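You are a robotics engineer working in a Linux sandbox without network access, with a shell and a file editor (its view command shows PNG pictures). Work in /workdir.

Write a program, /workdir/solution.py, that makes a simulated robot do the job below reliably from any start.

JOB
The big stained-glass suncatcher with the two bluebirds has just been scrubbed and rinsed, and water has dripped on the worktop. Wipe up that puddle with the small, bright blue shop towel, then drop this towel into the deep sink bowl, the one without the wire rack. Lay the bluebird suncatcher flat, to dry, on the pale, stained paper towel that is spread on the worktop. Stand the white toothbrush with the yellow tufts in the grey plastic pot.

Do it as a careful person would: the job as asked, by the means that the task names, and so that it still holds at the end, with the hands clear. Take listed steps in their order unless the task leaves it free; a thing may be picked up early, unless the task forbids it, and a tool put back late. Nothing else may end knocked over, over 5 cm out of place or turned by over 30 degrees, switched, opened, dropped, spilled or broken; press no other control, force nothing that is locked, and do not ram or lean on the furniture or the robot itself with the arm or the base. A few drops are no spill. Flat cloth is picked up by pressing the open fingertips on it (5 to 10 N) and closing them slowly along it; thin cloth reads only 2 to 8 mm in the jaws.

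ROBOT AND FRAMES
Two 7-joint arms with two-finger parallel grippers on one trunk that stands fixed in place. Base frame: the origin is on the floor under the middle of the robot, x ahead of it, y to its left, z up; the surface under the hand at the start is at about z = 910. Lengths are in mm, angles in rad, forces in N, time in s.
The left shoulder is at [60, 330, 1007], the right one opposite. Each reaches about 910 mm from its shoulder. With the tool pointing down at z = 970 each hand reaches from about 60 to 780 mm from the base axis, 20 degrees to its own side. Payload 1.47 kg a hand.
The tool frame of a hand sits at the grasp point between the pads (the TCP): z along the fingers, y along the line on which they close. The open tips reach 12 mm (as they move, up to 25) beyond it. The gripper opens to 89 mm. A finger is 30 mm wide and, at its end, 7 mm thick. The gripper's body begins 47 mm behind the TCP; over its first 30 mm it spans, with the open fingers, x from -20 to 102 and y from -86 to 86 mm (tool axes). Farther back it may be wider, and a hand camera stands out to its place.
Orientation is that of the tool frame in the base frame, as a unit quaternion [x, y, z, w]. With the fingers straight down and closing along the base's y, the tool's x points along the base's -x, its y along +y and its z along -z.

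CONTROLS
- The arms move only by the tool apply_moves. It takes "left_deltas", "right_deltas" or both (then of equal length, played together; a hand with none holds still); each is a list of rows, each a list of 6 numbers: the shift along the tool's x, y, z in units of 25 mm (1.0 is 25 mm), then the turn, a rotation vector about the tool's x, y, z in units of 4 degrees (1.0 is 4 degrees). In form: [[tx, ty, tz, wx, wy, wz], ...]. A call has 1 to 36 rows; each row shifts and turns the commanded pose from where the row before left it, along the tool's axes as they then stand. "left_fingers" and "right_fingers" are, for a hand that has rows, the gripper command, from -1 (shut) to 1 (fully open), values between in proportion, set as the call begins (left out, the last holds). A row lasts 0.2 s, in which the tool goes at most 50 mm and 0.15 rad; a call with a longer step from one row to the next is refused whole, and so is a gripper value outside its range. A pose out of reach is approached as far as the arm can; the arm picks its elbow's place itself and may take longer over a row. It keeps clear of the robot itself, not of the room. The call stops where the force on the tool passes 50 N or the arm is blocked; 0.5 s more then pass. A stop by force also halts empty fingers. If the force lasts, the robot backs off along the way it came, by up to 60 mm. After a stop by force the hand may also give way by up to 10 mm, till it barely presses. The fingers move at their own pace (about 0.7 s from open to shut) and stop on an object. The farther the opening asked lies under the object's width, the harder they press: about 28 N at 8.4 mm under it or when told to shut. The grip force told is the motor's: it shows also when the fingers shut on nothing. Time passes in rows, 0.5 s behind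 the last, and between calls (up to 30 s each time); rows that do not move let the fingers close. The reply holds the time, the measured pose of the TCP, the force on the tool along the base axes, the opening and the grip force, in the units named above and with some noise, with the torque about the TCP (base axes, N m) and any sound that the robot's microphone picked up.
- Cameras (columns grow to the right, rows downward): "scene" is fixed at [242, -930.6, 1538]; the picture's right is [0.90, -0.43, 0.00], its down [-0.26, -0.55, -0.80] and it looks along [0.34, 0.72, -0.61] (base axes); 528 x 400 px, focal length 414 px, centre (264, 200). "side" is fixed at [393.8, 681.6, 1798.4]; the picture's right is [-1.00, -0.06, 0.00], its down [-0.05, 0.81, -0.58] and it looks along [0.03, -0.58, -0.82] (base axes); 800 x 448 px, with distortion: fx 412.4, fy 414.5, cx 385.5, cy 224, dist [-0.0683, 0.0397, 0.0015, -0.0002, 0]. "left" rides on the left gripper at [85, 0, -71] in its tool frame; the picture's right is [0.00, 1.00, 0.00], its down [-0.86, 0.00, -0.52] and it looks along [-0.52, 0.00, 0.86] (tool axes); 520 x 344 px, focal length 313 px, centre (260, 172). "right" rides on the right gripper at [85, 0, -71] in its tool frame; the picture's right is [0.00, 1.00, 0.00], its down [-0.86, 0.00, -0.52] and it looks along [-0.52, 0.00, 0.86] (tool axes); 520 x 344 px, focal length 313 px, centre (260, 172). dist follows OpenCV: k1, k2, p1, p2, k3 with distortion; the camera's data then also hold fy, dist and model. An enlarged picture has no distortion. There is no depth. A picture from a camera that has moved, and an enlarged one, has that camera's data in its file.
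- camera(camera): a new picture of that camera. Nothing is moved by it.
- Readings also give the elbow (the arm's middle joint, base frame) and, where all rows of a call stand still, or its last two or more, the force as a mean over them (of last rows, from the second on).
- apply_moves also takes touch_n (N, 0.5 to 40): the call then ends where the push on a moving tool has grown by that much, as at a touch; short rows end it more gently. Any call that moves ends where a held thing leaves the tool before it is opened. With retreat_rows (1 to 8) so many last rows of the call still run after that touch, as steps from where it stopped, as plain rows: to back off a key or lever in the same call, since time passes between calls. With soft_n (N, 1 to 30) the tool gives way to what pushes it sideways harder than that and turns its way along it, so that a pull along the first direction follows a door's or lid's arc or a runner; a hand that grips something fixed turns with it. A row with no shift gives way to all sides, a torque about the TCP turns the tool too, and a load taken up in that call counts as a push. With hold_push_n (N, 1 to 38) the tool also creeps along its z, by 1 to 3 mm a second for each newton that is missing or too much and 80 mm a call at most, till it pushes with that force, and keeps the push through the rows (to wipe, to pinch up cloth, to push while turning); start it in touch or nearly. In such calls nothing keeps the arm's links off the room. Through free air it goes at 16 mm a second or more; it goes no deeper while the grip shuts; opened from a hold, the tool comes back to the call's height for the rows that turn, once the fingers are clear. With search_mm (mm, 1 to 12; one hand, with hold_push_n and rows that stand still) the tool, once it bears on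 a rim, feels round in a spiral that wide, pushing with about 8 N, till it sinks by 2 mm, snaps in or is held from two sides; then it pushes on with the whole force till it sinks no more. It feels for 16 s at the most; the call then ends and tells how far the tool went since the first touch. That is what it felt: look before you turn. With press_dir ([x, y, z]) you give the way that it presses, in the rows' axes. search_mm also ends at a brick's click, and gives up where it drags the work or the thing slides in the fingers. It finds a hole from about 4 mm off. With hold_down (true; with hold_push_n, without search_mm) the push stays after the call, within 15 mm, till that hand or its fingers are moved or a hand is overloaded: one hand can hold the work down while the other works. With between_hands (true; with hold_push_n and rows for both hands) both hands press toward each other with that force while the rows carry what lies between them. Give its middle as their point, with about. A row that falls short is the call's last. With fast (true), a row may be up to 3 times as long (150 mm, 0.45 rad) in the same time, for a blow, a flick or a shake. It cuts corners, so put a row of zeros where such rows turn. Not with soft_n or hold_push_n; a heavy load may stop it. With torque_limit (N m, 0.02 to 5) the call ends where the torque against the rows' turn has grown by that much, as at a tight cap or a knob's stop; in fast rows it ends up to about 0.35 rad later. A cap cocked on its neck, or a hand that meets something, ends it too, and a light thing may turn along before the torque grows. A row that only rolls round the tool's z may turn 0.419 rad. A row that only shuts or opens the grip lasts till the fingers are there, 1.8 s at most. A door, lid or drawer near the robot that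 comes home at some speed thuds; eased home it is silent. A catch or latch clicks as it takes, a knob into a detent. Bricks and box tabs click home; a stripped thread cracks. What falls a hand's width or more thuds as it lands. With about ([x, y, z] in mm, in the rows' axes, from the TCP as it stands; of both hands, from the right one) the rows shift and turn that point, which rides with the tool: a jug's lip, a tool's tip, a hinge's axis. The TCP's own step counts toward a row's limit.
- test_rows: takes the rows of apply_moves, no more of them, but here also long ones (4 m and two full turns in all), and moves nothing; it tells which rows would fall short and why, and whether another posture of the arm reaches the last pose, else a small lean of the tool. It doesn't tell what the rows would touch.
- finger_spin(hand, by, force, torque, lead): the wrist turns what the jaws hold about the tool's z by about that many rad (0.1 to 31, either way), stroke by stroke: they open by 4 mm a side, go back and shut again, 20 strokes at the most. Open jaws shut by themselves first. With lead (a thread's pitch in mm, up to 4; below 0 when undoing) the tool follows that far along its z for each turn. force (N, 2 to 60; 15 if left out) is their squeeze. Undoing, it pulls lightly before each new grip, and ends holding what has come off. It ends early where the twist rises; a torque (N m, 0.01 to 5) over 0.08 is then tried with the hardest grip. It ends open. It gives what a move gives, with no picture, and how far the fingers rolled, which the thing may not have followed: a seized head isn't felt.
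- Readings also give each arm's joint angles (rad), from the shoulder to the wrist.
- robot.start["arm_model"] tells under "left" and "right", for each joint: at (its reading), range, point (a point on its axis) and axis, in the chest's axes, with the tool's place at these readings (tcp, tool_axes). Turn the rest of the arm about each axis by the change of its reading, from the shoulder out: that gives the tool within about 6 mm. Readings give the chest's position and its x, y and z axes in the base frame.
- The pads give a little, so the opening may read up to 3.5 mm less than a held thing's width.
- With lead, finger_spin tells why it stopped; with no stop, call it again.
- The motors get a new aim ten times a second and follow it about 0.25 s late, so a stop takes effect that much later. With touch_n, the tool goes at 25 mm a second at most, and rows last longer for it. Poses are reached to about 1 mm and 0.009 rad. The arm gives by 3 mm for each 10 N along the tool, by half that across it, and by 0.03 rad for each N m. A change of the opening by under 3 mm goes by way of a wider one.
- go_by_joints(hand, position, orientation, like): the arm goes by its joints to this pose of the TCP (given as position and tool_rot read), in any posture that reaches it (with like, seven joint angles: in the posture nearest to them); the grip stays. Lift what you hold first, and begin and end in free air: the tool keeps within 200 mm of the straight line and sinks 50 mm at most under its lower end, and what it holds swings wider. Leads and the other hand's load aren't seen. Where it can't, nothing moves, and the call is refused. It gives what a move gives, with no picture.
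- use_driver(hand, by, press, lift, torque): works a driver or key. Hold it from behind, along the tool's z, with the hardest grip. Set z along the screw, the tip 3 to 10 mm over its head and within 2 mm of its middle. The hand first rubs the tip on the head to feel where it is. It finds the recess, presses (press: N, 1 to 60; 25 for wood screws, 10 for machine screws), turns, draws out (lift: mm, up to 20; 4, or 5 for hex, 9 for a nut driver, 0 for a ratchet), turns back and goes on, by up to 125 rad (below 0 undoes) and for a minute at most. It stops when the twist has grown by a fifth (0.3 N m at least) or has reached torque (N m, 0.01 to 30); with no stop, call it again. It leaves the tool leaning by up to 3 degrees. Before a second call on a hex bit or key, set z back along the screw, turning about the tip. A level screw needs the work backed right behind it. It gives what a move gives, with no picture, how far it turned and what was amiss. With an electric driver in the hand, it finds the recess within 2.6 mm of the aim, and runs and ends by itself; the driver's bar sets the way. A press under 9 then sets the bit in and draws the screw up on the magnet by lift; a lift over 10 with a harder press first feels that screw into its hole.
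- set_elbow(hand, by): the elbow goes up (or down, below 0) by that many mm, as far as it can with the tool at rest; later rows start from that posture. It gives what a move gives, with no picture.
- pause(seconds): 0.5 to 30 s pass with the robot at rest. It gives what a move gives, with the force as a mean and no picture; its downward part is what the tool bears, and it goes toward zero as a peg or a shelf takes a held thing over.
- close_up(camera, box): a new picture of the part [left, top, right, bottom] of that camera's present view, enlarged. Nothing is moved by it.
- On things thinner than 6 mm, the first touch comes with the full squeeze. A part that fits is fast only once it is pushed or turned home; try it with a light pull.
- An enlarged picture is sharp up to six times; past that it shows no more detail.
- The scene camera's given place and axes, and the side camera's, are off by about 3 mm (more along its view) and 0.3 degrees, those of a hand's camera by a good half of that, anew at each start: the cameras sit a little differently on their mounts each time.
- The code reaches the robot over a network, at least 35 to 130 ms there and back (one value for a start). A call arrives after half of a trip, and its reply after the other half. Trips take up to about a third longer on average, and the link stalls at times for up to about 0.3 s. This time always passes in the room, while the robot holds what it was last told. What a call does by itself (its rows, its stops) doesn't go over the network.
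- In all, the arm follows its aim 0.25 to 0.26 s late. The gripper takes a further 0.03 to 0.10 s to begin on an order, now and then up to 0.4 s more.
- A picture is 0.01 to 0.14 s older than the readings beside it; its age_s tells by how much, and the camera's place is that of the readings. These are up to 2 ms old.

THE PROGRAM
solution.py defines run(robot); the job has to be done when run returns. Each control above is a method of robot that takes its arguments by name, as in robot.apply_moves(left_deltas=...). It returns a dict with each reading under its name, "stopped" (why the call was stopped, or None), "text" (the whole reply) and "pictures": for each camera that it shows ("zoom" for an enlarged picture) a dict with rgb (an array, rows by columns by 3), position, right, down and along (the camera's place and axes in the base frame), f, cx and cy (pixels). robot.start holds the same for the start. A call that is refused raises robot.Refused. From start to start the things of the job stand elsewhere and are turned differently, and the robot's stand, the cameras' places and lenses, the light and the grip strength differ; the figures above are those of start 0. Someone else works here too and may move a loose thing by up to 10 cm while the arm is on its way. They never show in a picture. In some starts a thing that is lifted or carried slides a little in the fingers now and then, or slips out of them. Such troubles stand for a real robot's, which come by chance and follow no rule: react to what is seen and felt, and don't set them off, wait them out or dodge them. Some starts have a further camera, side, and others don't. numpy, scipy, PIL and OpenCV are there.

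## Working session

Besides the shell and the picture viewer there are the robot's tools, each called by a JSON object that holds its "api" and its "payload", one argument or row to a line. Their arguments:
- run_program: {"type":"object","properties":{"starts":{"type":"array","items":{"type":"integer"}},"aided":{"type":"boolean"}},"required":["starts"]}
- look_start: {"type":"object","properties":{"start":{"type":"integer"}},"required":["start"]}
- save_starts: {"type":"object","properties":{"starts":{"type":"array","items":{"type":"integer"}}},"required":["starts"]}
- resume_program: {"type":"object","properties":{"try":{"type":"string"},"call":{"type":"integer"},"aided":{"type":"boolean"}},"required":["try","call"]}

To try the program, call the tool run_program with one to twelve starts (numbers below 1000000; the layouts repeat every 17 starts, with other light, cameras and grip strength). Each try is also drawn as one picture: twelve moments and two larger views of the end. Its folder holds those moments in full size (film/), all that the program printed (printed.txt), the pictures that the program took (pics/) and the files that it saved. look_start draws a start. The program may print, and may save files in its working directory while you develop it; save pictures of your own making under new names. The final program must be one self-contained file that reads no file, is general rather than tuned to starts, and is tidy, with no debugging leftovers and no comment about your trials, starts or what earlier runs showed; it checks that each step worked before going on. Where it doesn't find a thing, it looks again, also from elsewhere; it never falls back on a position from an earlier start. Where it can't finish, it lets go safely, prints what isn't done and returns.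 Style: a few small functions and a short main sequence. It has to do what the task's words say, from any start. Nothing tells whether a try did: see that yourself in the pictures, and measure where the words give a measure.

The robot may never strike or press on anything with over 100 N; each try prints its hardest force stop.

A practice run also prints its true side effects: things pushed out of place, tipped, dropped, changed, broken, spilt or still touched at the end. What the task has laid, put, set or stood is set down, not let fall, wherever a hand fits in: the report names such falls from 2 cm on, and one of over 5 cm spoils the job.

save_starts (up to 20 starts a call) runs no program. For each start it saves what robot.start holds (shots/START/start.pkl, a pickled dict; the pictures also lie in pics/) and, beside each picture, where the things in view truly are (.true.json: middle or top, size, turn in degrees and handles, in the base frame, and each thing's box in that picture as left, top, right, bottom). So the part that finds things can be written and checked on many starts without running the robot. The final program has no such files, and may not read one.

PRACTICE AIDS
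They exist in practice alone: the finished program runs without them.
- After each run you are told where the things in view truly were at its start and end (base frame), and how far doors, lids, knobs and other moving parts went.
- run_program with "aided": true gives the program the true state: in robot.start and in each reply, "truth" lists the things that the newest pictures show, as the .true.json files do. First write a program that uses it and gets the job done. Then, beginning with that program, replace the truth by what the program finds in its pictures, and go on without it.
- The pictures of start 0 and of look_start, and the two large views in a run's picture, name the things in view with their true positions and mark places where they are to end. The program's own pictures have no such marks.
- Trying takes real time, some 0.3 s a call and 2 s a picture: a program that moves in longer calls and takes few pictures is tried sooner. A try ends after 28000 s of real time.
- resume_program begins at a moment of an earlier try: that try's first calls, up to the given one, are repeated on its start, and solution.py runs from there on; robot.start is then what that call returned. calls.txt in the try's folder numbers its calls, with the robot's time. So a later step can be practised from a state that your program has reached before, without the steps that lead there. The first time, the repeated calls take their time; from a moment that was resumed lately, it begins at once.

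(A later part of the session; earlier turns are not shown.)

View /workdir/view/m_scene0.png

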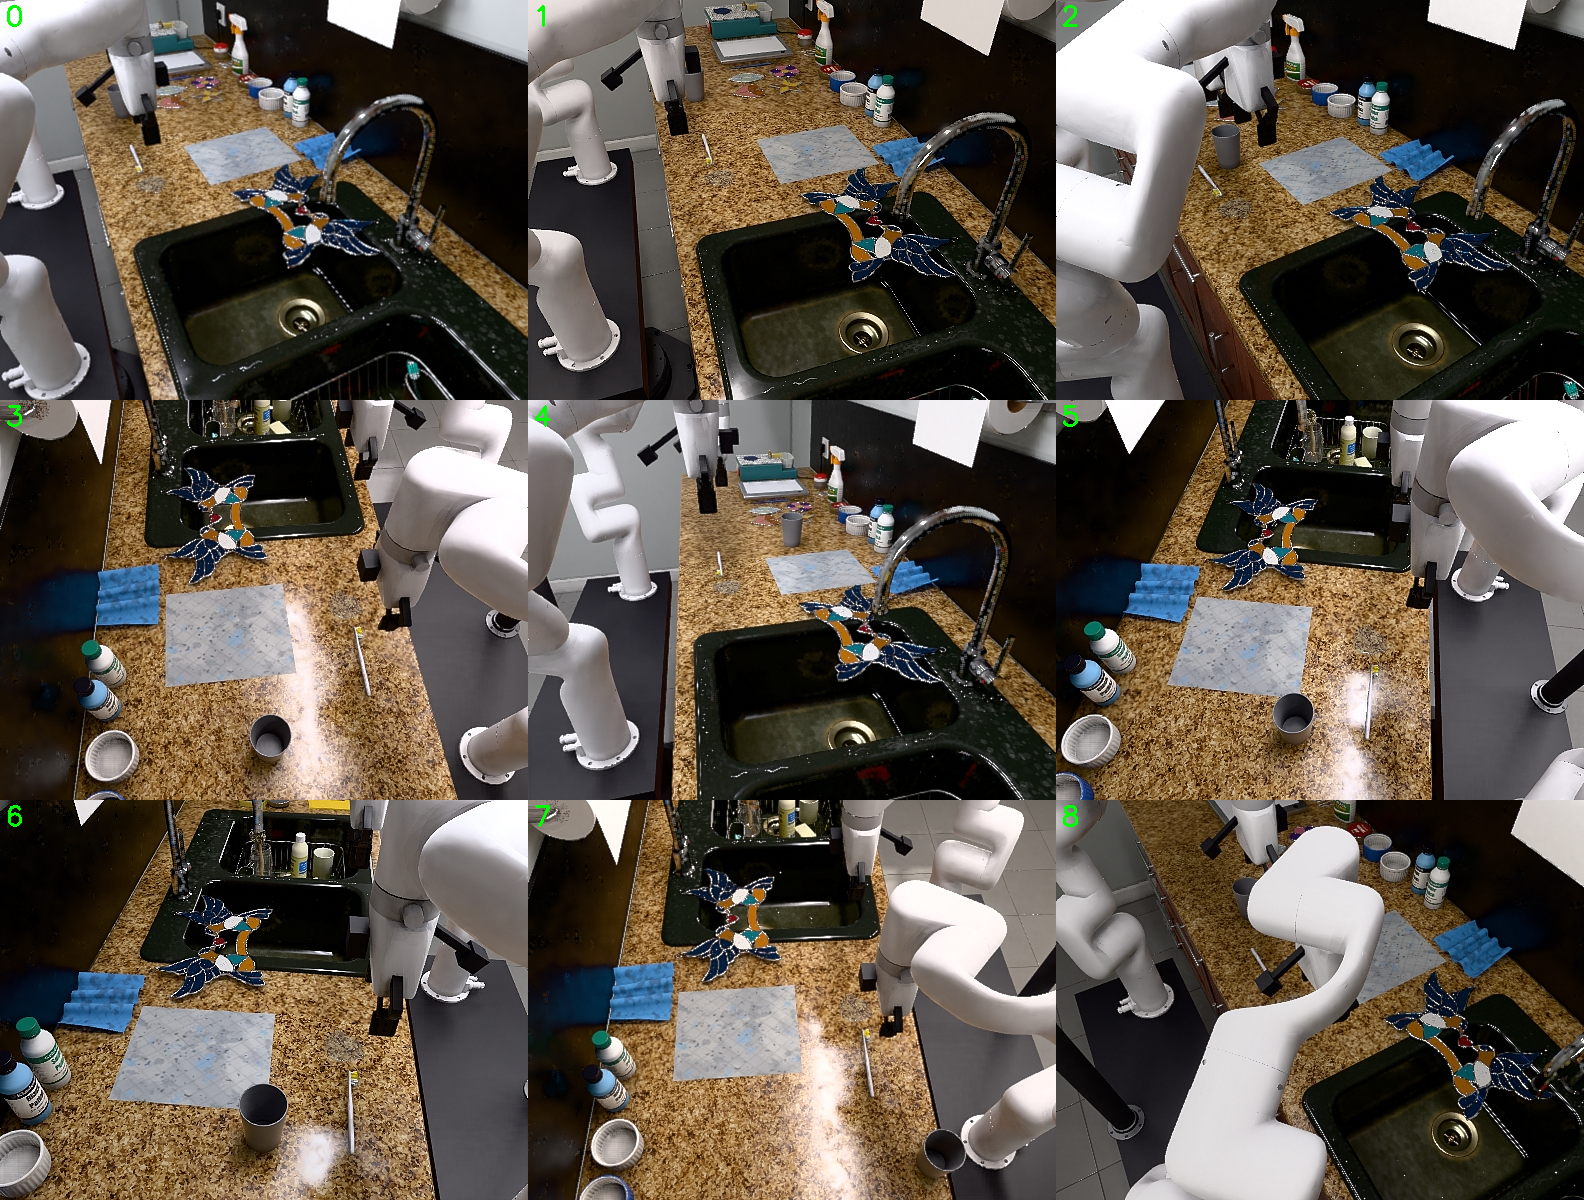

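View /workdir/view/m_scene1.png

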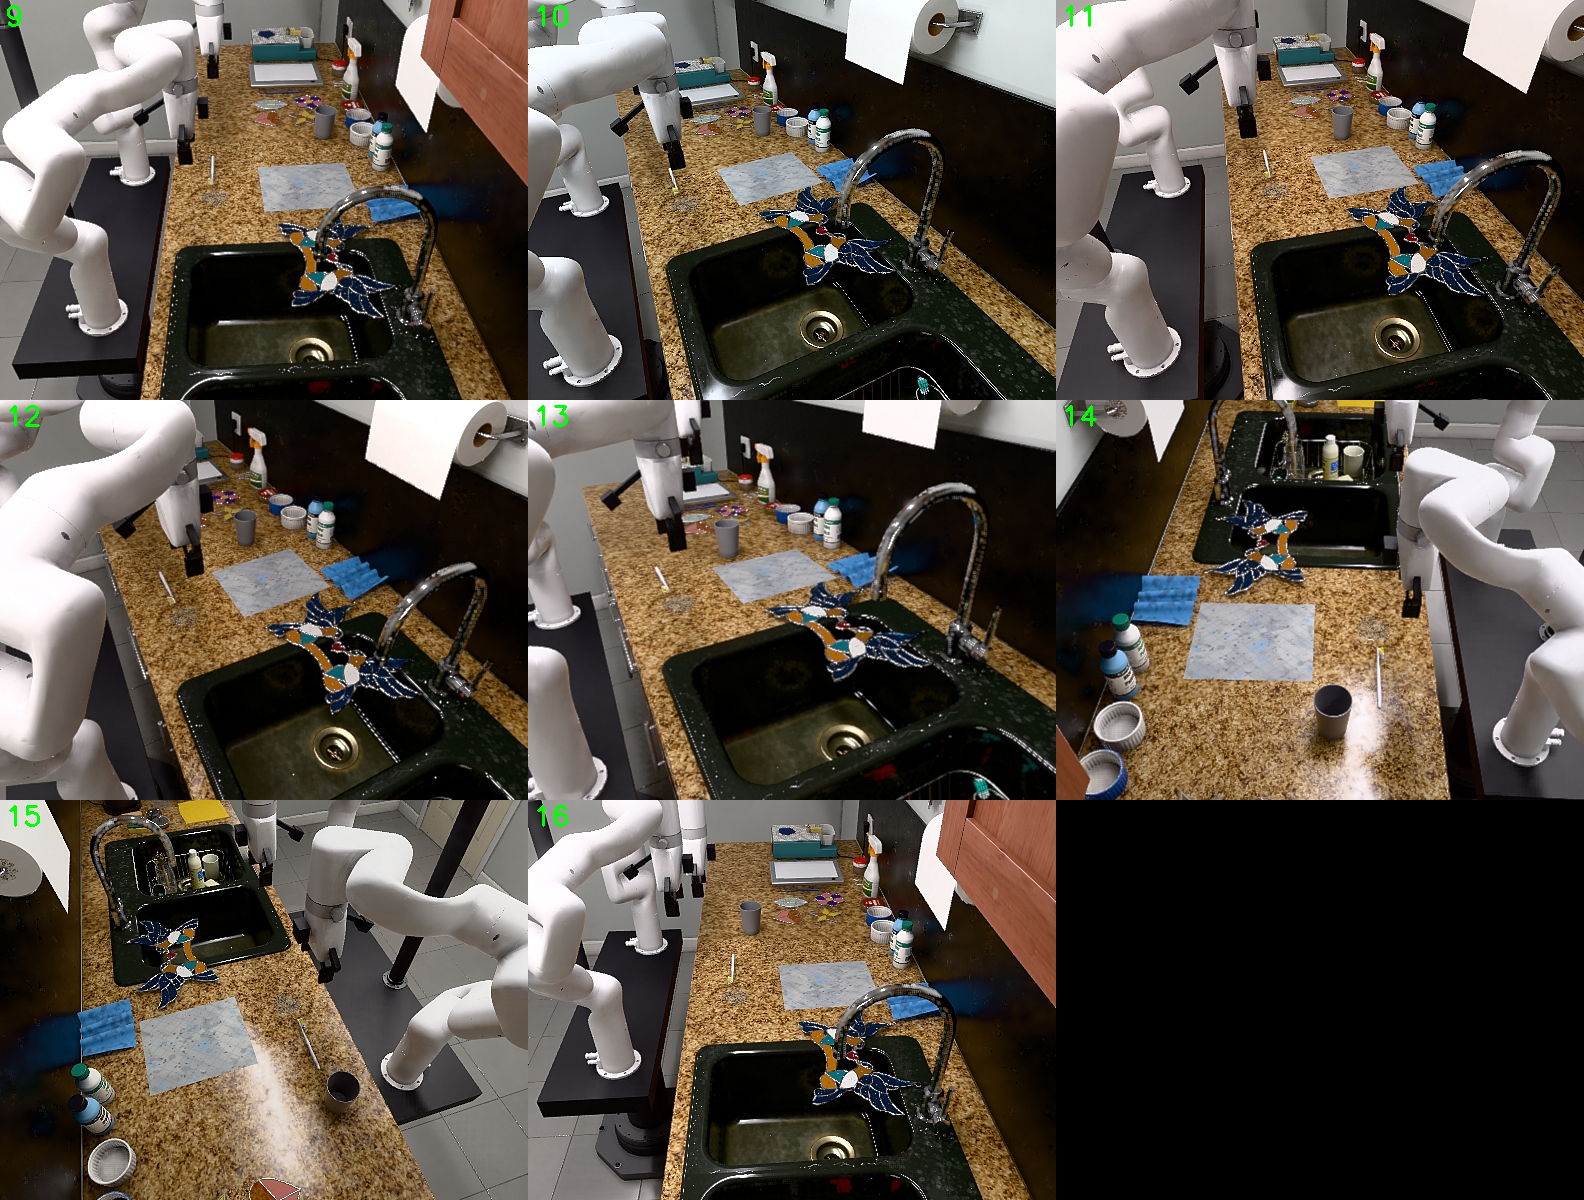

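View /workdir/view/m_left0.png

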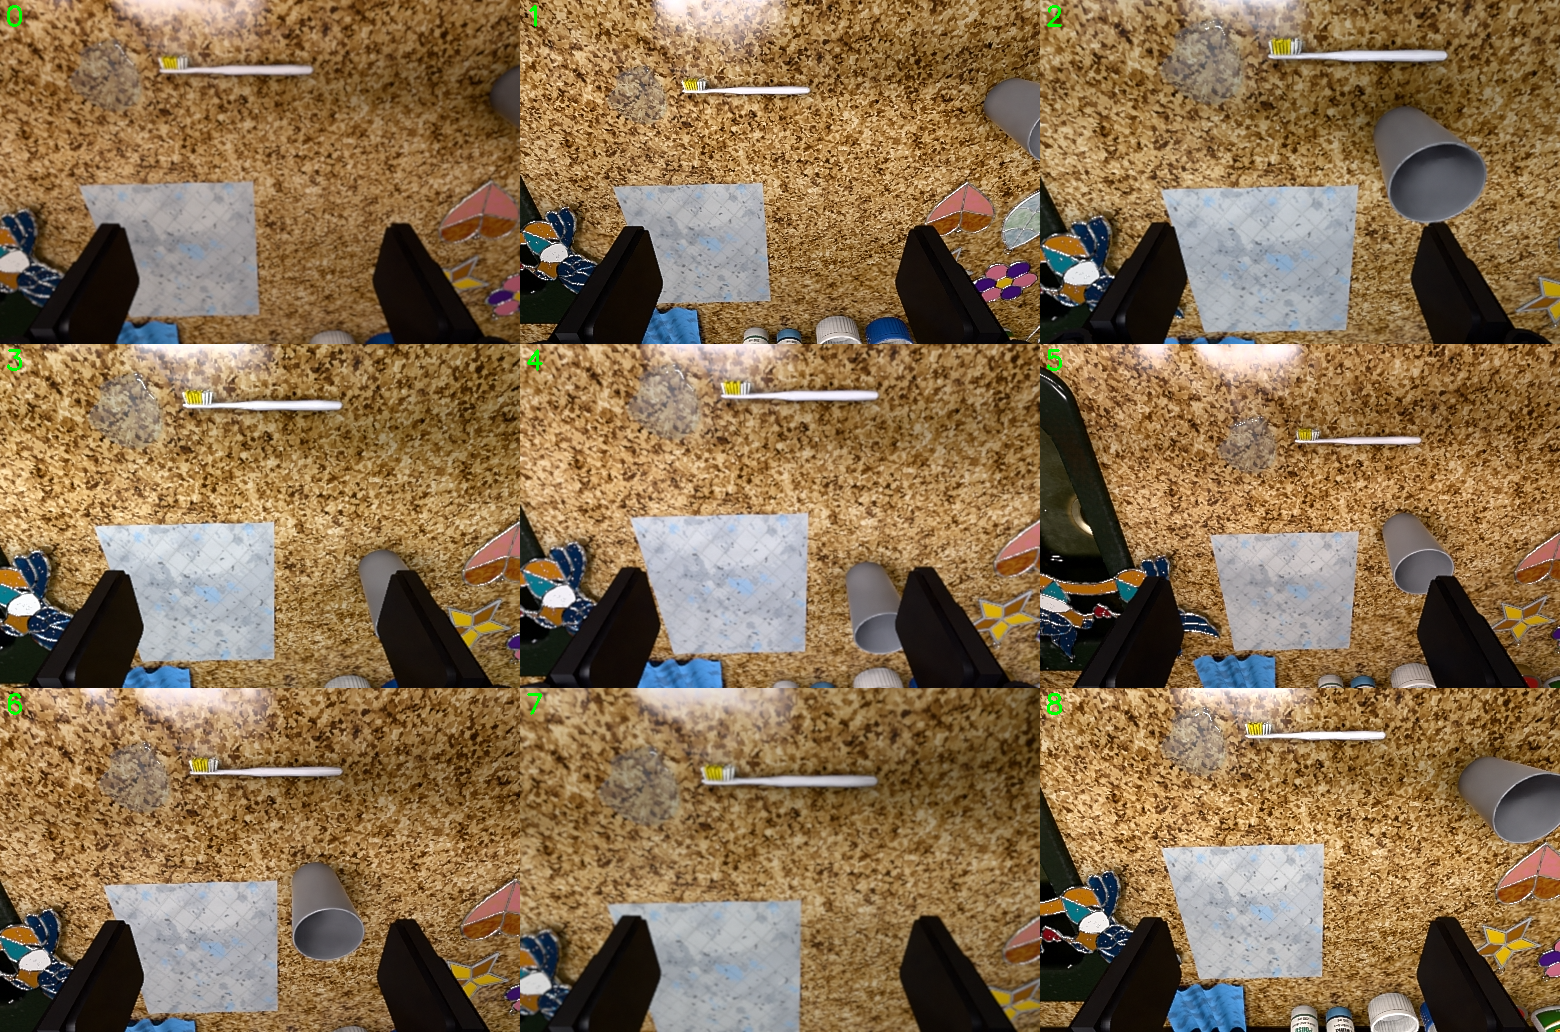

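View /workdir/view/m_right1.png

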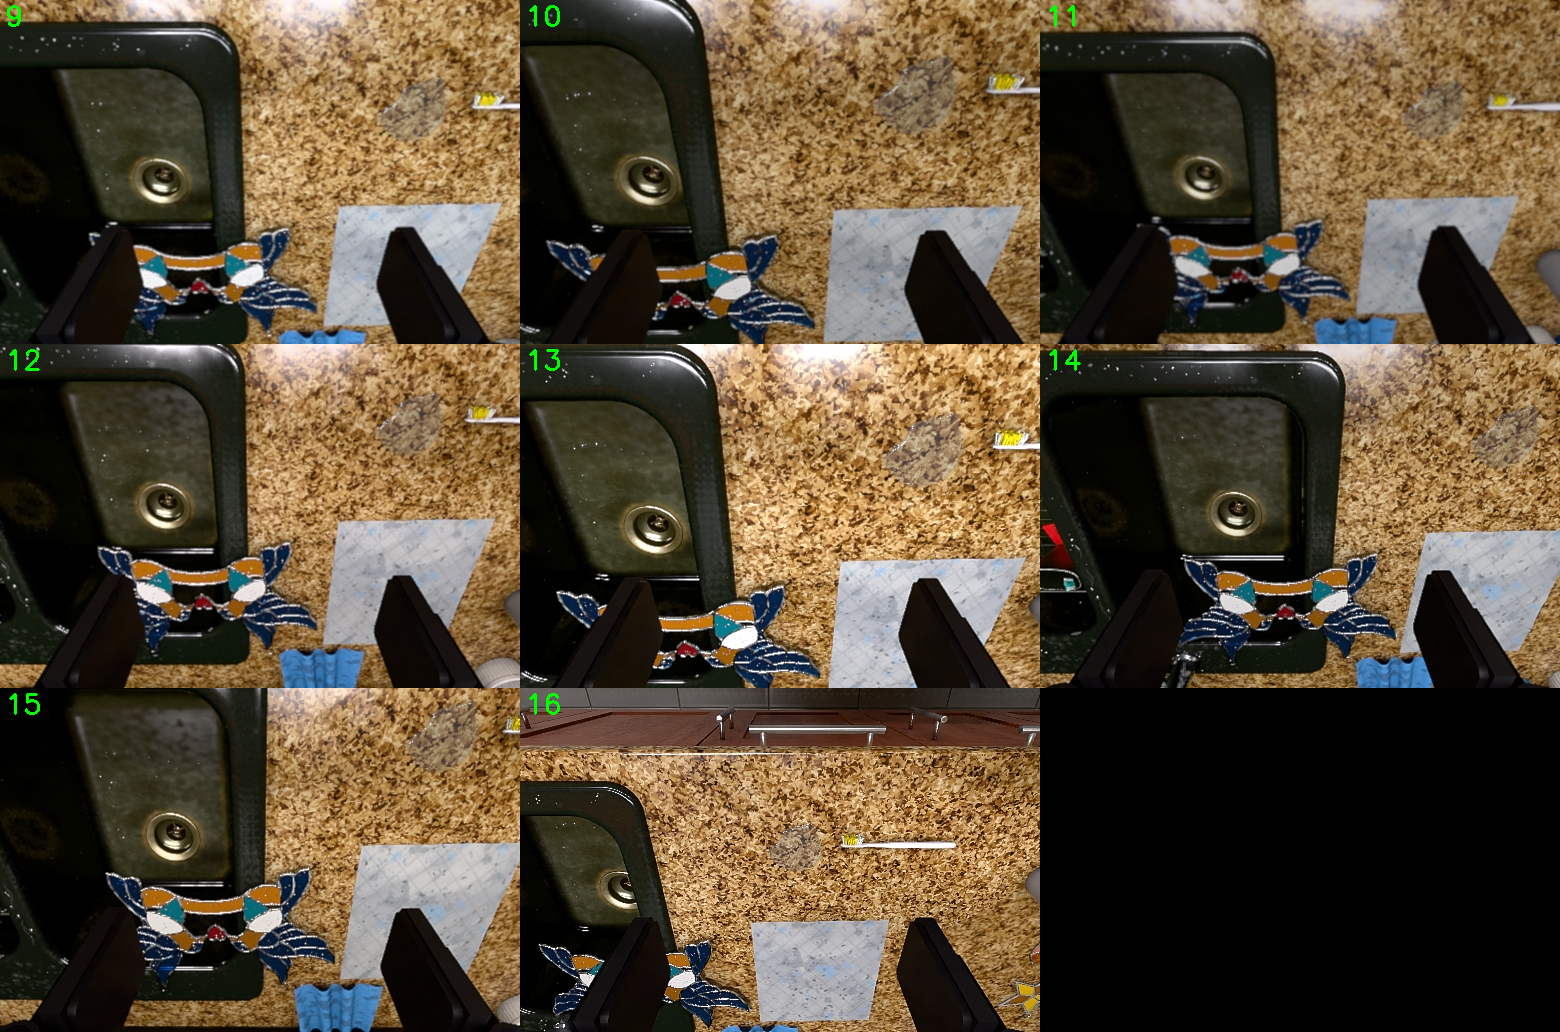

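```bash
cd /workdir; mkdir -p dev; cat > dev/lib0.py <<'E'
import numpy as np, cv2, pickle, time
from scipy.spatial.transform import Rotation as Rot

def unit(v):
    v=np.asarray(v,float); return v/np.linalg.norm(v)
def axes(z,x):
    z=unit(z); x=np.asarray(x,float); x=unit(x-z*(x@z)); return np.column_stack([x,np.cross(z,x),z])
def lean(head,tilt,roll=0):
    """fingers lean out towards heading by tilt (deg); camera on the far side at roll 0"""
    h,t=np.radians([head,tilt]); d=np.array([np.cos(h),np.sin(h),0]); up=np.array([0,0,1.])
    return axes(d*np.sin(t)-up*np.cos(t), d*np.cos(t)+up*np.sin(t))@Rot.from_euler('z',roll,degrees=True).as_matrix()
class B:
    def __init__(s,robot):
        s.r=robot; s.last=robot.start; s.n=0
    def pose(s,h):
        return np.array(s.last[h+'_position'],float), Rot.from_quat(s.last[h+'_tool_rot']).as_matrix()
    def rows(s,h,way,step=40,turn=0.12):
        p,R=s.pose(h); rows=[]
        for q,Q in way:
            q=np.asarray(q,float); Q=R if Q is None else Q
            w=Rot.from_matrix(R.T@Q).as_rotvec()
            n=max(1,int(np.ceil(max(np.linalg.norm(q-p)/step,np.linalg.norm(w)/turn))))
            d=(q-p)/n; dR=Rot.from_rotvec(w/n).as_matrix()
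            for i in range(n):
                rows.append(list(R.T@d/25)+list(np.degrees(w/n)/4)); R=R@dR
            p=q
        return rows
    def call(s,name,**k):
        out=getattr(s.r,name)(**k); s.last={**s.last,**out}; return out
    def say(s,h,tag=''):
        l=s.last; p,R=s.pose(h)
        print(tag,'t',l['time'],h,p,'z',R[:,2].round(2),'F',l[h+'_wrist_force'],'T',l[h+'_torque'],'w',l[h+'_width'],'g',l[h+'_grasp_force'],'q',np.round(l[h+'_joint angles'],2),'el',l[h+'_elbow'],'STOP:',l['stopped'])
    def go(s,h,way,step=40,turn=0.12,fingers=None,wait=0,**k):
        rows=s.rows(h,way,step,turn)+[[0.]*6]*wait
        for i in range(0,len(rows),36):
            a={h+'_deltas':[[float(x) for x in r] for r in rows[i:i+36]]}
            if fingers is not None: a[h+'_fingers']=float(fingers)
            out=s.call('apply_moves',**a,**k)
            if out['stopped']: break
        s.say(h,'go'); return out
    def joints(s,h,p,R,like=None):
        k={} if like is None else {'like':[float(x) for x in like]}
        out=s.call('go_by_joints',hand=h,position=[float(x) for x in p],orientation=[float(x) for x in Rot.from_matrix(R).as_quat()],**k)
        s.say(h,'joints'); return out
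    def pic(s,cam,name=None,box=None):
        out=s.r.camera(camera=cam) if box is None else s.r.close_up(camera=cam,box=box)
        p=out['pictures'][cam if box is None else 'zoom']
        if name: pickle.dump(p,open(name+'.pkl','wb'))
        return p
def opening(mm): return mm/89*2-1
E
cat > dev/e1.py <<'E'
def run(robot):
    b=B(robot)
    print(robot.start.get('truth'))
    out=b.go('right',[([350,-280,1200],None)])
    print(out.keys(),out['pictures'].keys() if 'pictures' in out else None); print(out['text'])
    print(robot.test_rows(right_deltas=b.rows('right',[([350,-280,1200],lean(0,0,90)),([450,-250,1200],lean(0,31))],400,2))['text'])
    print(robot.test_rows(right_deltas=b.rows('right',[([350,-280,1200],lean(0,0,-90)),([450,-250,1200],lean(0,31))],400,2))['text'])
    out=b.joints('right',[400,-250,1200],lean(0,31)); print(out['text'])
    b.pic('right','r0')
    b.go('right',[([590,-250,1130],lean(0,31))])
    b.pic('right','r1')
    b.pic('right','r1z',[100,0,420,212])
    b.pic('scene','s1'); b.pic('side','d1')
    b.go('right',[([500,-200,1130],lean(0,31)),([750,-80,1100],lean(18,45))])
    b.pic('right','r2')
    b.pic('scene','s2'); b.pic('side','d2')
    b.go('right',[([500,-200,1200],lean(0,31)),([400,-250,1200],lean(0,31))])
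    out=b.joints('left',[400,250,1250],lean(0,31)); print(out['text'])
    b.pic('left','l0')
    b.go('left',[([600,250,1250],lean(0,31))])
    b.pic('left','l1')
    b.pic('scene','s3'); b.pic('side','d3')
E
cat dev/lib0.py dev/e1.py > solution.py
```

```text
(no output)
```

{"api": "run_program", "payload": {
  "starts": [0],
  "aided": true
}}

```text
start 0: the program ran to its end; ended at 20 s after 21 calls; force stops 0; side effects: none; picture: runs/002_start0/film.png
truly, at the start (base frame, mm): shop towel middle [861.0, -64.0, 919.0], its own corners [[791.0, 14.0, 916.0], [796.0, -148.0, 922.0], [934.0, -127.0, 937.0], [931.0, 10.0, 925.0]], 82% lying open; deep sink bowl top [525.0, -410.0, 692.0], turned -90.0 degrees; bluebird suncatcher middle [663.0, -282.0, 923.0], turned -88.0 degrees; stained paper towel middle [635.0, 45.0, 911.0], its own corners [[493.0, 155.0, 910.0], [499.0, -72.0, 911.0], [777.0, -65.0, 912.0], [771.0, 162.0, 911.0]], 100% lying open; yellow tufted toothbrush middle [346.0, 140.0, 916.0], turned -91.0 degrees; brush pot top [373.0, 447.0, 914.0], turned 73.0 degrees; brush pot middle [373.0, 447.0, 960.0], turned 73.0 degrees; towel unit drawer middle [464.0, 30.0, 788.0], slid to 0.0 (shut 0.0, open 475.0)
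truly, at the end (base frame, mm): shop towel middle [861.0, -64.0, 919.0], its own corners [[791.0, 14.0, 916.0], [796.0, -148.0, 922.0], [934.0, -127.0, 937.0], [931.0, 10.0, 925.0]], 82% lying open; deep sink bowl top [525.0, -410.0, 692.0], turned -90.0 degrees; bluebird suncatcher middle [663.0, -282.0, 923.0], turned -88.0 degrees; stained paper towel middle [635.0, 45.0, 911.0], its own corners [[493.0, 155.0, 910.0], [499.0, -72.0, 911.0], [777.0, -65.0, 912.0], [771.0, 162.0, 911.0]], 100% lying open; yellow tufted toothbrush middle [346.0, 140.0, 916.0], turned -91.0 degrees; brush pot top [373.0, 447.0, 914.0], turned 73.0 degrees; patina bottle cap middle [885.0, 200.0, 1053.0], turned -100.0 degrees; polish bottle cap middle [880.0, 130.0, 1053.0], turned -85.0 degrees; diamond suncatcher middle [923.0, 230.0, 1434.0], turned -90.0 degrees; mixer tap spout middle [702.0, -475.0, 1188.0], turned to 0.0 degrees (shut 0.0, open 60.0); patina bottle middle [885.0, 200.0, 984.0], turned -100.0 degrees; heart suncatcher middle [543.0, 470.0, 912.0], turned -82.0 degrees; star suncatcher middle [697.0, 473.0, 912.0], turned -76.0 degrees; polish bottle middle [880.0, 130.0, 984.0], turned -85.0 degrees; polish dish middle [860.0, 300.0, 933.0], turned -90.0 degrees; brush pot middle [373.0, 447.0, 960.0], turned 73.0 degrees
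truly, parts that move: towel unit drawer slides from 0 (shut) to 475 (open) mm: 0 at the start, 0 to 0 on the way, 0 at the end; mixer tap spout turns from 0 (shut) to 60 (open) degrees: 0 at the start, 0 to 0 on the way, 0 at the end; tap lever turns from 0 (shut) to 40 (open) degrees: 0 at the start, 0 to 0 on the way, 0 at the end
g 0.2 q [-0.37 -0.88  0.36  2.21  0.32  1.23 -0.07] el [-111.9, -241.9, 1232.6] STOP: None
time: 4.9
left_position: [356.1, 162.9, 1181.3]
left_tool_rot: [0.0, 1.0, 0.0, 0.0]
left_wrist_force: [-0.2, 0.1, 0.9]
left_torque: [-0.03, 0.01, -0.04]
left_width: 88.7
left_grasp_force: 0.0
left_joint angles: [1.176, -0.45, -0.452, 1.796, -0.195, 1.752, -2.414]
left_elbow: [49.6, 413.1, 1292.2]
right_position: [400.1, -249.9, 1199.5]
right_tool_rot: [0.964, 0.001, 0.267, 0.002]
right_wrist_force: [0.6, -0.6, -0.1]
right_torque: [-0.04, -0.01, 0.0]
right_width: 88.8
right_grasp_force: 0.2
right_joint angles: [-0.367, -0.876, 0.365, 2.208, 0.318, 1.227, -0.072]
right_elbow: [-111.9, -241.9, 1232.6]
chest position: [-0.0, 0.0, 1006.9]
chest axes: [[1.0, 0.0, 0.0], [0.0, 1.0, 0.0], [0.0, 0.0, 1.0]]
go t 7.0 right [ 589.4 -250.8 1131. ] z [ 0.51  0.   -0.86] F [-0.2, 0.0, 0.4] T [0.0, -0.03, 0.0] w 88.8 g 0.0 q [-0.57 -0.26  0.66  1.99  0.14  0.82  0.06] el [46.0, -284.8, 1301.4] STOP: None
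go t 9.9 right [ 750.2  -80.2 1101.6] z [ 0.67  0.22 -0.71] F [-0.5, 1.0, 2.0] T [-0.03, 0.02, 0.01] w 88.8 g 0.0 q [-0.3   0.52  0.83  1.48 -0.72  0.58  0.47] el [240.2, -342.9, 1248.8] STOP: None
go t 13.0 right [ 401.3 -245.3 1196.9] z [ 0.52  0.01 -0.85] F [0.3, 0.5, -0.5] T [0.02, 0.01, 0.0] w 88.8 g 0.1 q [-0.41 -0.89  0.39  2.22  0.36  1.23 -0.1 ] el [-112.9, -234.2, 1231.6] STOP: None
joints t 16.9 left [ 400.5  250.1 1250.1] z [ 0.51  0.   -0.86] F [-0.5, 0.3, -0.5] T [-0.01, -0.02, 0.01] w 88.7 g 0.0 q [ 0.27 -0.71  0.04  2.02 -0.14  1.31  0.31] el [-85.2, 367.2, 1263.0] STOP: None
time: 16.9
left_position: [400.5, 250.1, 1250.1]
left_tool_rot: [0.964, 0.0, 0.266, -0.002]
left_wrist_force: [-0.5, 0.3, -0.5]
left_torque: [-0.01, -0.02, 0.01]
left_width: 88.7
left_grasp_force: 0.0
left_joint angles: [0.271, -0.709, 0.038, 2.025, -0.138, 1.309, 0.307]
left_elbow: [-85.2, 367.2, 1263.0]
right_position: [402.0, -245.3, 1197.2]
right_tool_rot: [0.964, 0.001, 0.267, -0.002]
right_wrist_force: [-0.3, -0.2, 0.2]
right_torque: [0.01, 0.01, 0.03]
right_width: 88.8
right_grasp_force: 0.0
right_joint angles: [-0.41, -0.887, 0.393, 2.21, 0.361, 1.23, -0.096]
right_elbow: [-111.8, -233.2, 1228.3]
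chest position: [-0.0, 0.0, 1006.9]
chest axes: [[1.0, 0.0, 0.0], [0.0, 1.0, 0.0], [0.0, 0.0, 1.0]]
go t 19.3 left [ 599.3  252.  1250.3] z [ 0.52 -0.   -0.86] F [1.1, -0.5, -0.6] T [0.04, -0.02, 0.04] w 88.7 g 0.0 q [ 0.23 -0.1  -0.05  1.55 -0.11  1.16  0.2 ] el [82.3, 326.2, 1303.5] STOP: None
```

```bash
cd /workdir; ls -R runs/002_start0 | head -70; head -c 5000 runs/002_start0/printed.txt | cut -c1-600; cat runs/002_start0/calls.txt | cut -c1-200
```

```text
runs/002_start0:
calls.txt
d1.pkl
d2.pkl
d3.pkl
film
film.png
l0.pkl
l1.pkl
pics
printed.txt
r0.pkl
r1.pkl
r1z.pkl
r2.pkl
s1.pkl
s2.pkl
s3.pkl
solution.py

runs/002_start0/film:
00_0s.png
01_7s.png
02_7s.png
03_7s.png
04_7s.png
05_10s.png
06_10s.png
07_17s.png
08_17s.png
09_19s.png
10_19s.png
11_20s.png

runs/002_start0/pics:
000_left.json
000_left.png
000_right.json
000_right.png
000_scene.json
000_scene.png
000_side.json
000_side.png
005_right.json
005_right.png
008_right.json
008_right.png
009_zoom.json
009_zoom.png
010_scene.json
010_scene.png
011_side.json
011_side.png
013_right.json
013_right.png
014_scene.json
014_scene.png
015_side.json
015_side.png
019_left.json
019_left.png
021_left.json
021_left.png
022_scene.json
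022_scene.png
023_side.json
023_side.png
[{'name': 'shop towel', 'centre': [861.0, -64.0, 919.0], 'corners': [[934.0, -127.0, 937.0], [931.0, 10.0, 925.0], [791.0, 14.0, 916.0], [796.0, -148.0, 922.0]], 'top_z': 937.0, 'own_corners': [[791.0, 14.0, 916.0], [796.0, -148.0, 922.0], [934.0, -127.0, 937.0], [931.0, 10.0, 925.0]], 'lies_open': 0.82}, {'name': 'deep sink bowl', 'top': [525.0, -410.0, 692.0], 'size': [233.0, 348.0], 'yaw': -90.0}, {'name': 'bluebird suncatcher', 'centre': [663.0, -282.0, 923.0], 'size': [391.0, 262.0, 5.0], 'yaw': -88.0, 'tilt': 0, 'foot_top_z': [920.0, 925.0]}, {'name': 'stained paper towel', 'centre': [63
go t 1.2 right [ 352.8 -280.1 1202.2] z [ 0.  0. -1.] F [-0.6, 0.6, -0.9] T [-0.02, 0.02, -0.01] w 88.8 g 0.0 q [ 1.14 -0.65 -0.54  1.8  -0.33  1.9  -2.55] el [26.3, -466.3, 1270.8] STOP: None
dict_keys(['stopped', 'text', 'time', 'left_position', 'left_tool_rot', 'left_wrist_force', 'left_torque', 'left_width', 'left_grasp_force', 'left_joint angles', 'left_elbow', 'right_position', 'right_tool_rot', 'right_wrist_force', 'right_torque', 'right_width', 'right_grasp_force', 'right_joint angles', 'right_elbow', "right joints allow a turn about the tool's z of", 'chest position', 'chest axes', 'truth', 'pictures']) dict_keys([])
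time: 1.2
left_position: [356.1, 162.9, 1181.3]
left_tool_rot: [0.0, 1.0, 0.0, 0.0]
left_wrist_force: [-0.8, -0.1, -0.3]
left_torque: [0.01, -0.02, 0.0]
left_width: 88.7
left_grasp_force: 0.0
left_joint angles: [1.176, -0.45, -0.452, 1.796, -0.195, 1.752, -2.412]
left_elbow: [49.6, 413.1, 1292.2]
right_position: [352.8, -280.1, 1202.2]
right_tool_rot: [0.0, 1.0, 0.002, 0.0]
right_wrist_force: [-0.6, 0.6, -0.9]
right_torque: [-0.02, 0.02, -0.01]
right_width: 88.8
right_grasp_force: 0.0
right_joint angles: [1.145, -0.648, -0.536, 1.798, -0.33, 1.901, -2.55]
right_elbow: [26.3, -466.3, 1270.8]
right joints allow a turn about the tool's z of: [6.283, -1.571]
chest position: [-0.0, 0.1, 1006.9]
chest axes: [[1.0, 0.0, 0.0], [0.0, 1.0, -0.0001], [0.0, 0.0001, 1.0]]
right hand would fall short: row 2 (row 2: the arm would meet the robot's body; short by 102.0 mm and 1.606 rad; another posture of the arm reaches the last pose)
every row is in reach
joints t 4.9 right [ 400.1 -249.9 1199.5] z [ 0.51 -0.   -0.86] F [0.6, -0.6, -0.1] T [-0.04, -0.01, 0.0] w 88.8 g 0.2 q [-0.37 -0.88  0.36  2.21  0.32  1.23 -0.07] el [-111.9, -241.9, 1232.6] STOP: None
time: 4.9
left_position: [356.1, 162.9, 1181.3]
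left_tool_rot: [0.0, 1.0, 0.0, 0.0]
left_wrist_force: [-0.2, 0.1, 0.9]
left_torque: [-0.03, 0.01, -0.04]
left_width: 88.7
left_grasp_force: 0.0
left_joint angles: [1.176, -0.45, -0.452, 1.796, -0.195, 1.752, -2.414]
left_elbow: [49.6, 413.1, 1292.2]
right_position: [400.1, -249.9, 1199.5]
right_tool_rot: [0.964, 0.001, 0.267, 0.002]
right_wrist_force: [0.6, -0.6, -0.1]
right_torque: [-0.04, -0.01, 0.0]
right_width: 88.8
right_grasp_force: 0.2
right_joint angles: [-0.367, -0.876, 0.365, 2.208, 0.318, 1.227, -0.072]
right_elbow: [-111.9, -241.9, 1232.6]
chest position: [-0.0, 0.0, 1006.9]
chest axes: [[1.0, 0.0, 0.0], [0.0, 1.0, 0.0], [0.0, 0.0, 1.0]]
go t 7.0 right [ 589.4 -250.8 1131. ] z [ 0.51  0.   -0.86] F [-0.2, 0.0, 0.4] T [0.0, -0.03, 0.0] w 88.8 g 0.0 q [-0.57 -0.26  0.66  1.99  0.14  0.82  0.06] el [46.0, -284.8, 1301.4] STOP: None
go t 9.9 right [ 750.2  -80.2 1101.6] z [ 0.67  0.22 -0.71] F [-0.5, 1.0, 2.0] T [-0.03, 0.02, 0.01] w 88.8 g 0.0 q [-0.3   0.52  0.83  1.48 -0.72  0.58  0.47] el [240.2, -342.9, 1248.8] STOP: None
go t 13.0 right [ 401.3 -245.3 1196.9] z [ 0.52  0.01 -0.85] F [0.3, 0.5, -0.5] T [0.02, 0.01, 0.0] w 88.8 g 0.1 q [-0.41 -0.89  0.39  2.22  0.36  1.23 -0.1 ] el [-112.9, -234.2, 1231.6] STOP: None
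joints t 16.9 left [ 400.5  250.1 1250.1] z [ 0.51  0.   -0.86] F [-0.5, 0.3, -0.5] T [-0.01, -0.02, 0.01] w 88.7 g 0.0 q [ 0.27 -0.71  0.04  2.02 -0.14  1.31  0.31] el [-85.2, 367.2, 1263.0] STOP: None
time: 16.9
left_position: [400.5, 250.1, 1250.1]
left_tool_rot: [0.964, 0.0, 0.266, -0.002]
left_wrist_force: [-0.5, 0.3, -0.5]
left_torque: [-0.01, -0.02, 0.01]
left_width: 88.7
left_grasp_force: 0.0
left_joint angles: [0.271, -0.709, 0.038, 2.025, -0.138, 1.309, 0.307]
l
1 1.2 s apply_moves
2 1.3 s test_rows
3 1.4 s test_rows
4 4.9 s go_by_joints
5 5.0 s camera
6 7.0 s apply_moves
7 7.0 s camera
8 7.1 s close_up
9 7.2 s camera
10 7.3 s camera
11 9.9 s apply_moves
12 10.0 s camera
13 10.1 s camera
14 10.2 s camera
15 13.0 s apply_moves
16 16.9 s go_by_joints
17 16.9 s camera
18 19.3 s apply_moves
19 19.4 s camera
20 19.5 s camera
21 19.6 s camera
```

```bash
cd /workdir; cat > dev/tile.py <<'E'
import sys,cv2,numpy as np
def tile(files,out,cols,w=None):
    ims=[cv2.imread(f) if isinstance(f,str) else f for f in files]
    w=w or max(i.shape[1] for i in ims)
    ims=[cv2.resize(i,(w,int(i.shape[0]*w/i.shape[1])),interpolation=cv2.INTER_AREA if i.shape[1]>w else cv2.INTER_CUBIC) for i in ims]
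    rows=[]
    for k in range(0,len(ims),cols):
        r=ims[k:k+cols]; h=max(i.shape[0] for i in r)
        r=[np.pad(i,((0,h-i.shape[0]),(0,0),(0,0))) for i in r]
        r+= [np.zeros_like(r[0])]*(cols-len(r))
        rows.append(np.hstack(r))
    cv2.imwrite(out,np.vstack(rows))
if __name__=='__main__':
    tile(sys.argv[4:],sys.argv[1],int(sys.argv[2]),int(sys.argv[3]))
E
P=runs/002_start0/pics; python3 -c "
import cv2;print(cv2.imread('$P/009_zoom.png').shape)"; cat $P/009_zoom.json; python3 dev/tile.py view/a.png 2 700 $P/005_right.png $P/008_right.png $P/013_right.png $P/021_left.png $P/014_scene.png $P/015_side.png
```

```text
(344, 520, 3)
{"position": [625.9, -251.1, 1236.6], "right": [0.0016, -1.0, -0.004], "down": [-1.0, -0.0016, -0.0007], "along": [0.0007, 0.004, -1.0], "f": 507.4, "cx": 260.0, "cy": 279.1, "age_s": 0.035}
```

View /workdir/view/a.png

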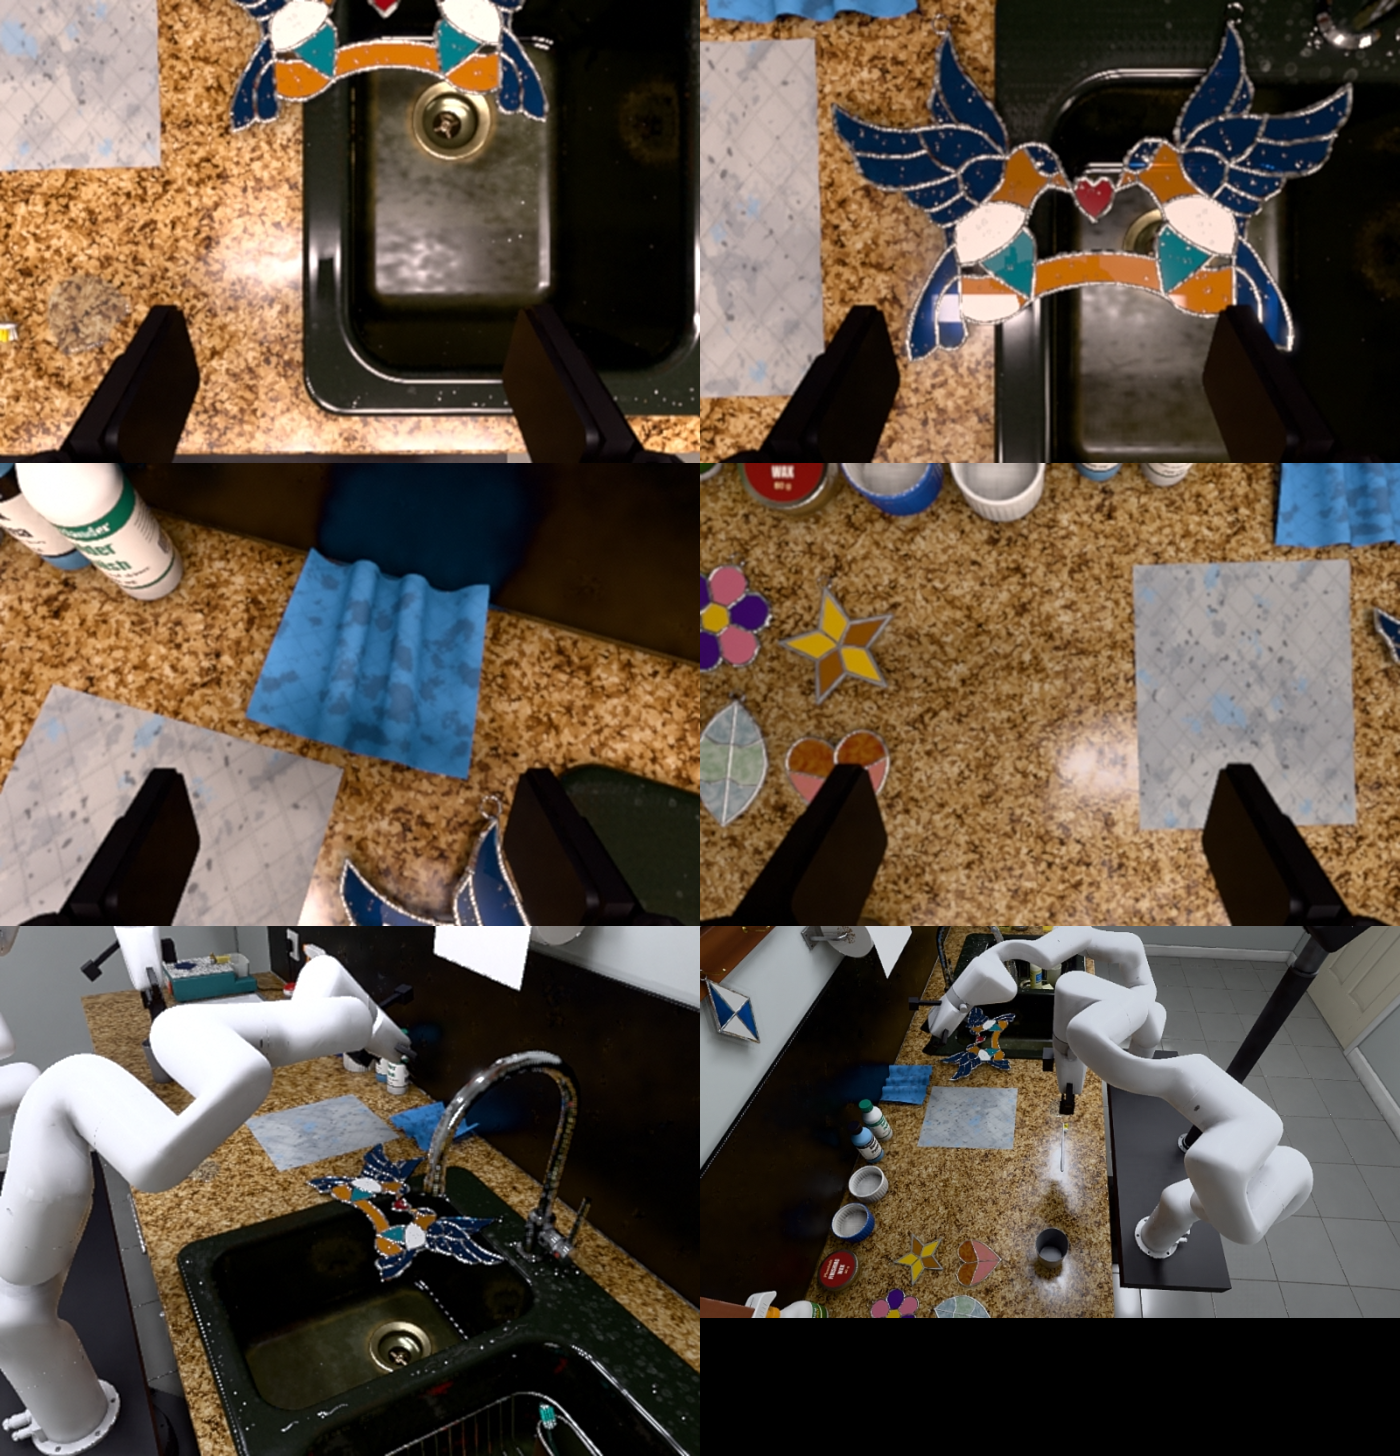

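View /workdir/runs/002_start0/pics/009_zoom.png

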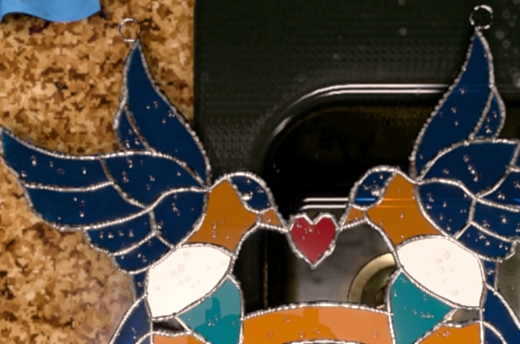

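```bash
cd /workdir; cat > dev/vis.py <<'E'
import numpy as np, cv2, json, pickle
def load(path):
    if path.endswith('.pkl'): return pickle.load(open(path,'rb'))
    p=json.load(open(path.replace('.png','.json'))); p={k:(np.array(v) if isinstance(v,list) else v) for k,v in p.items()}
    p['rgb']=cv2.imread(path)[...,::-1].copy(); return p
def project(p,P):
    d=np.asarray(P,float)-p['position']; z=d@p['along']; x=d@p['right']/z; y=d@p['down']/z
    if 'dist' in p:
        k1,k2,p1,p2,k3=p['dist']; r=x*x+y*y; g=1+k1*r+k2*r*r+k3*r**3
        x,y=x*g+2*p1*x*y+p2*(r+2*x*x), y*g+p1*(r+2*y*y)+2*p2*x*y
    return np.stack([p['cx']+p['f']*x-0.5,p['cy']+p.get('fy',p['f'])*y-0.5],-1)
def ortho(p,x0,x1,y0,y1,z,res=1.,grid=0):
    """up = +x, left = +y"""
    X,Y=np.meshgrid(np.arange(x1,x0,-res),np.arange(y1,y0,-res),indexing='ij')
    uv=project(p,np.stack([X,Y,np.full_like(X,z,dtype=float)],-1)).astype(np.float32)
    im=cv2.remap(p['rgb'],uv[...,0],uv[...,1],cv2.INTER_CUBIC)[...,::-1].copy()
    if grid:
        o=im.copy()
        for x in range(int(np.ceil(x0/grid)*grid),int(x1),grid):
            r=int((x1-x)/res); cv2.line(o,(0,r),(im.shape[1],r),(0,255,0),1); cv2.putText(im,str(x),(0,r),0,.4,(0,255,255),1);cv2.putText(o,str(x),(0,r),0,.4,(0,255,255),1)
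        for y in range(int(np.ceil(y0/grid)*grid),int(y1),grid):
            c=int((y1-y)/res); cv2.line(o,(c,0),(c,im.shape[0]),(0,255,0),1); cv2.putText(im,str(y),(c,10),0,.4,(0,255,255),1);cv2.putText(o,str(y),(c,10),0,.4,(0,255,255),1)
        im=cv2.addWeighted(im,.7,o,.3,0)
    return im
E
python3 -c "
import sys; sys.path.insert(0,'dev')
from vis import *
p=load('runs/002_start0/r1.pkl')
cv2.imwrite('view/a.png',ortho(p,500,820,-520,-60,925,0.45,50))
"
```

```text
(no output)
```

View /workdir/view/a.png

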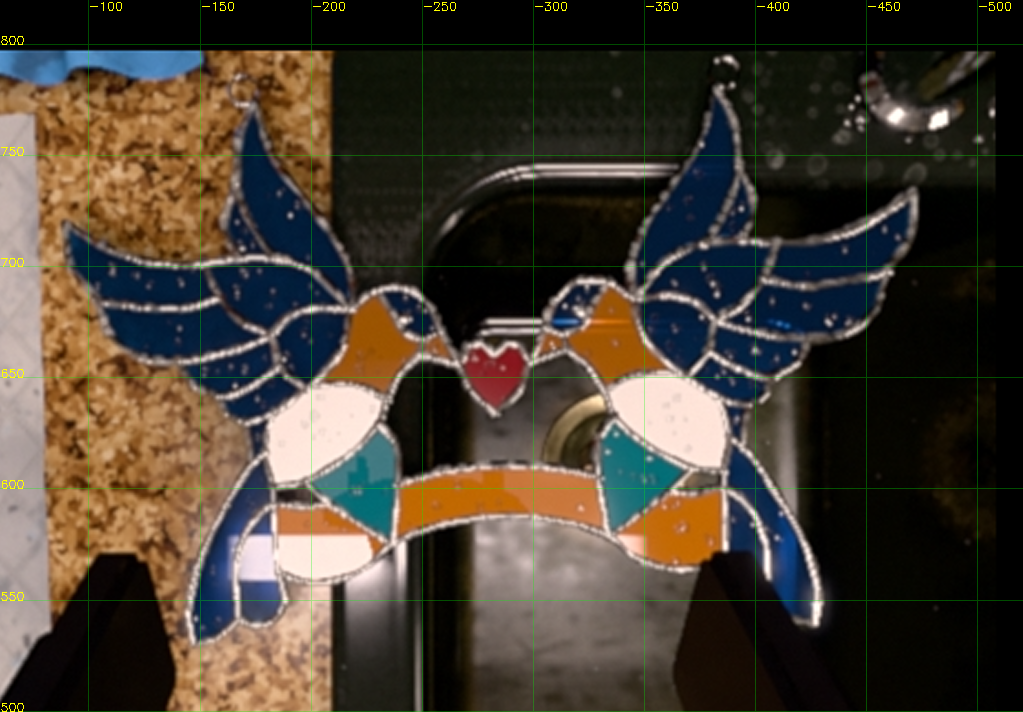

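```bash
cd /workdir; cat > dev/e2.py <<'E'
def truth(b,name):
    for t in b.last.get('truth',[]):
        if t['name']==name: print('   TRUTH',{k:v for k,v in t.items() if k not in('box','own_corners')})
def run(robot):
    b=B(robot)
    b.joints('left',[420,230,1100],lean(-35,65))
    b.joints('right',[400,-250,1200],lean(0,31))
    b.go('right',[([600,-100,1100],lean(10,42))]); b.call('pause',seconds=1); b.say('right','pause')
    b.go('right',[([600,-100,1100],lean(10,42))]); b.call('pause',seconds=1); b.say('right','pause')
    b.go('right',[([826,-65,970],lean(5,42))],fingers=opening(70),wait=2)
    b.go('right',[([826,-65,950],lean(5,42))],wait=2)
    b.pic('right','r0'); b.pic('left','l0')
    b.go('right',[([826,-65,905],None)],step=4,touch_n=5)
    b.call('pause',seconds=0.5); b.say('right','pause')
    b.pic('left','l1')
    for w in (55,40,25,10,0):
        b.go('right',[],wait=3,fingers=opening(w),hold_push_n=7,press_dir=[float(x) for x in b.pose('right')[1].T@[0,0,-1]])
    b.pic('right','r1'); b.pic('left','l2')
    p,R=b.pose('right')
    b.go('right',[(p+[-10,0,40],None),(p+[-60,0,180],None)],step=15,wait=2)
    b.call('camera',camera='left'); truth(b,'shop towel')
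    b.pic('right','r2'); b.pic('scene','s2')
    b.go('right',[([600,-60,1100],lean(10,0))],step=25,wait=2)
    b.call('camera',camera='left'); truth(b,'shop towel')
    b.pic('right','r3'); b.pic('scene','s3')
E
cat dev/lib0.py dev/e2.py > solution.py
```

```text
(no output)
```

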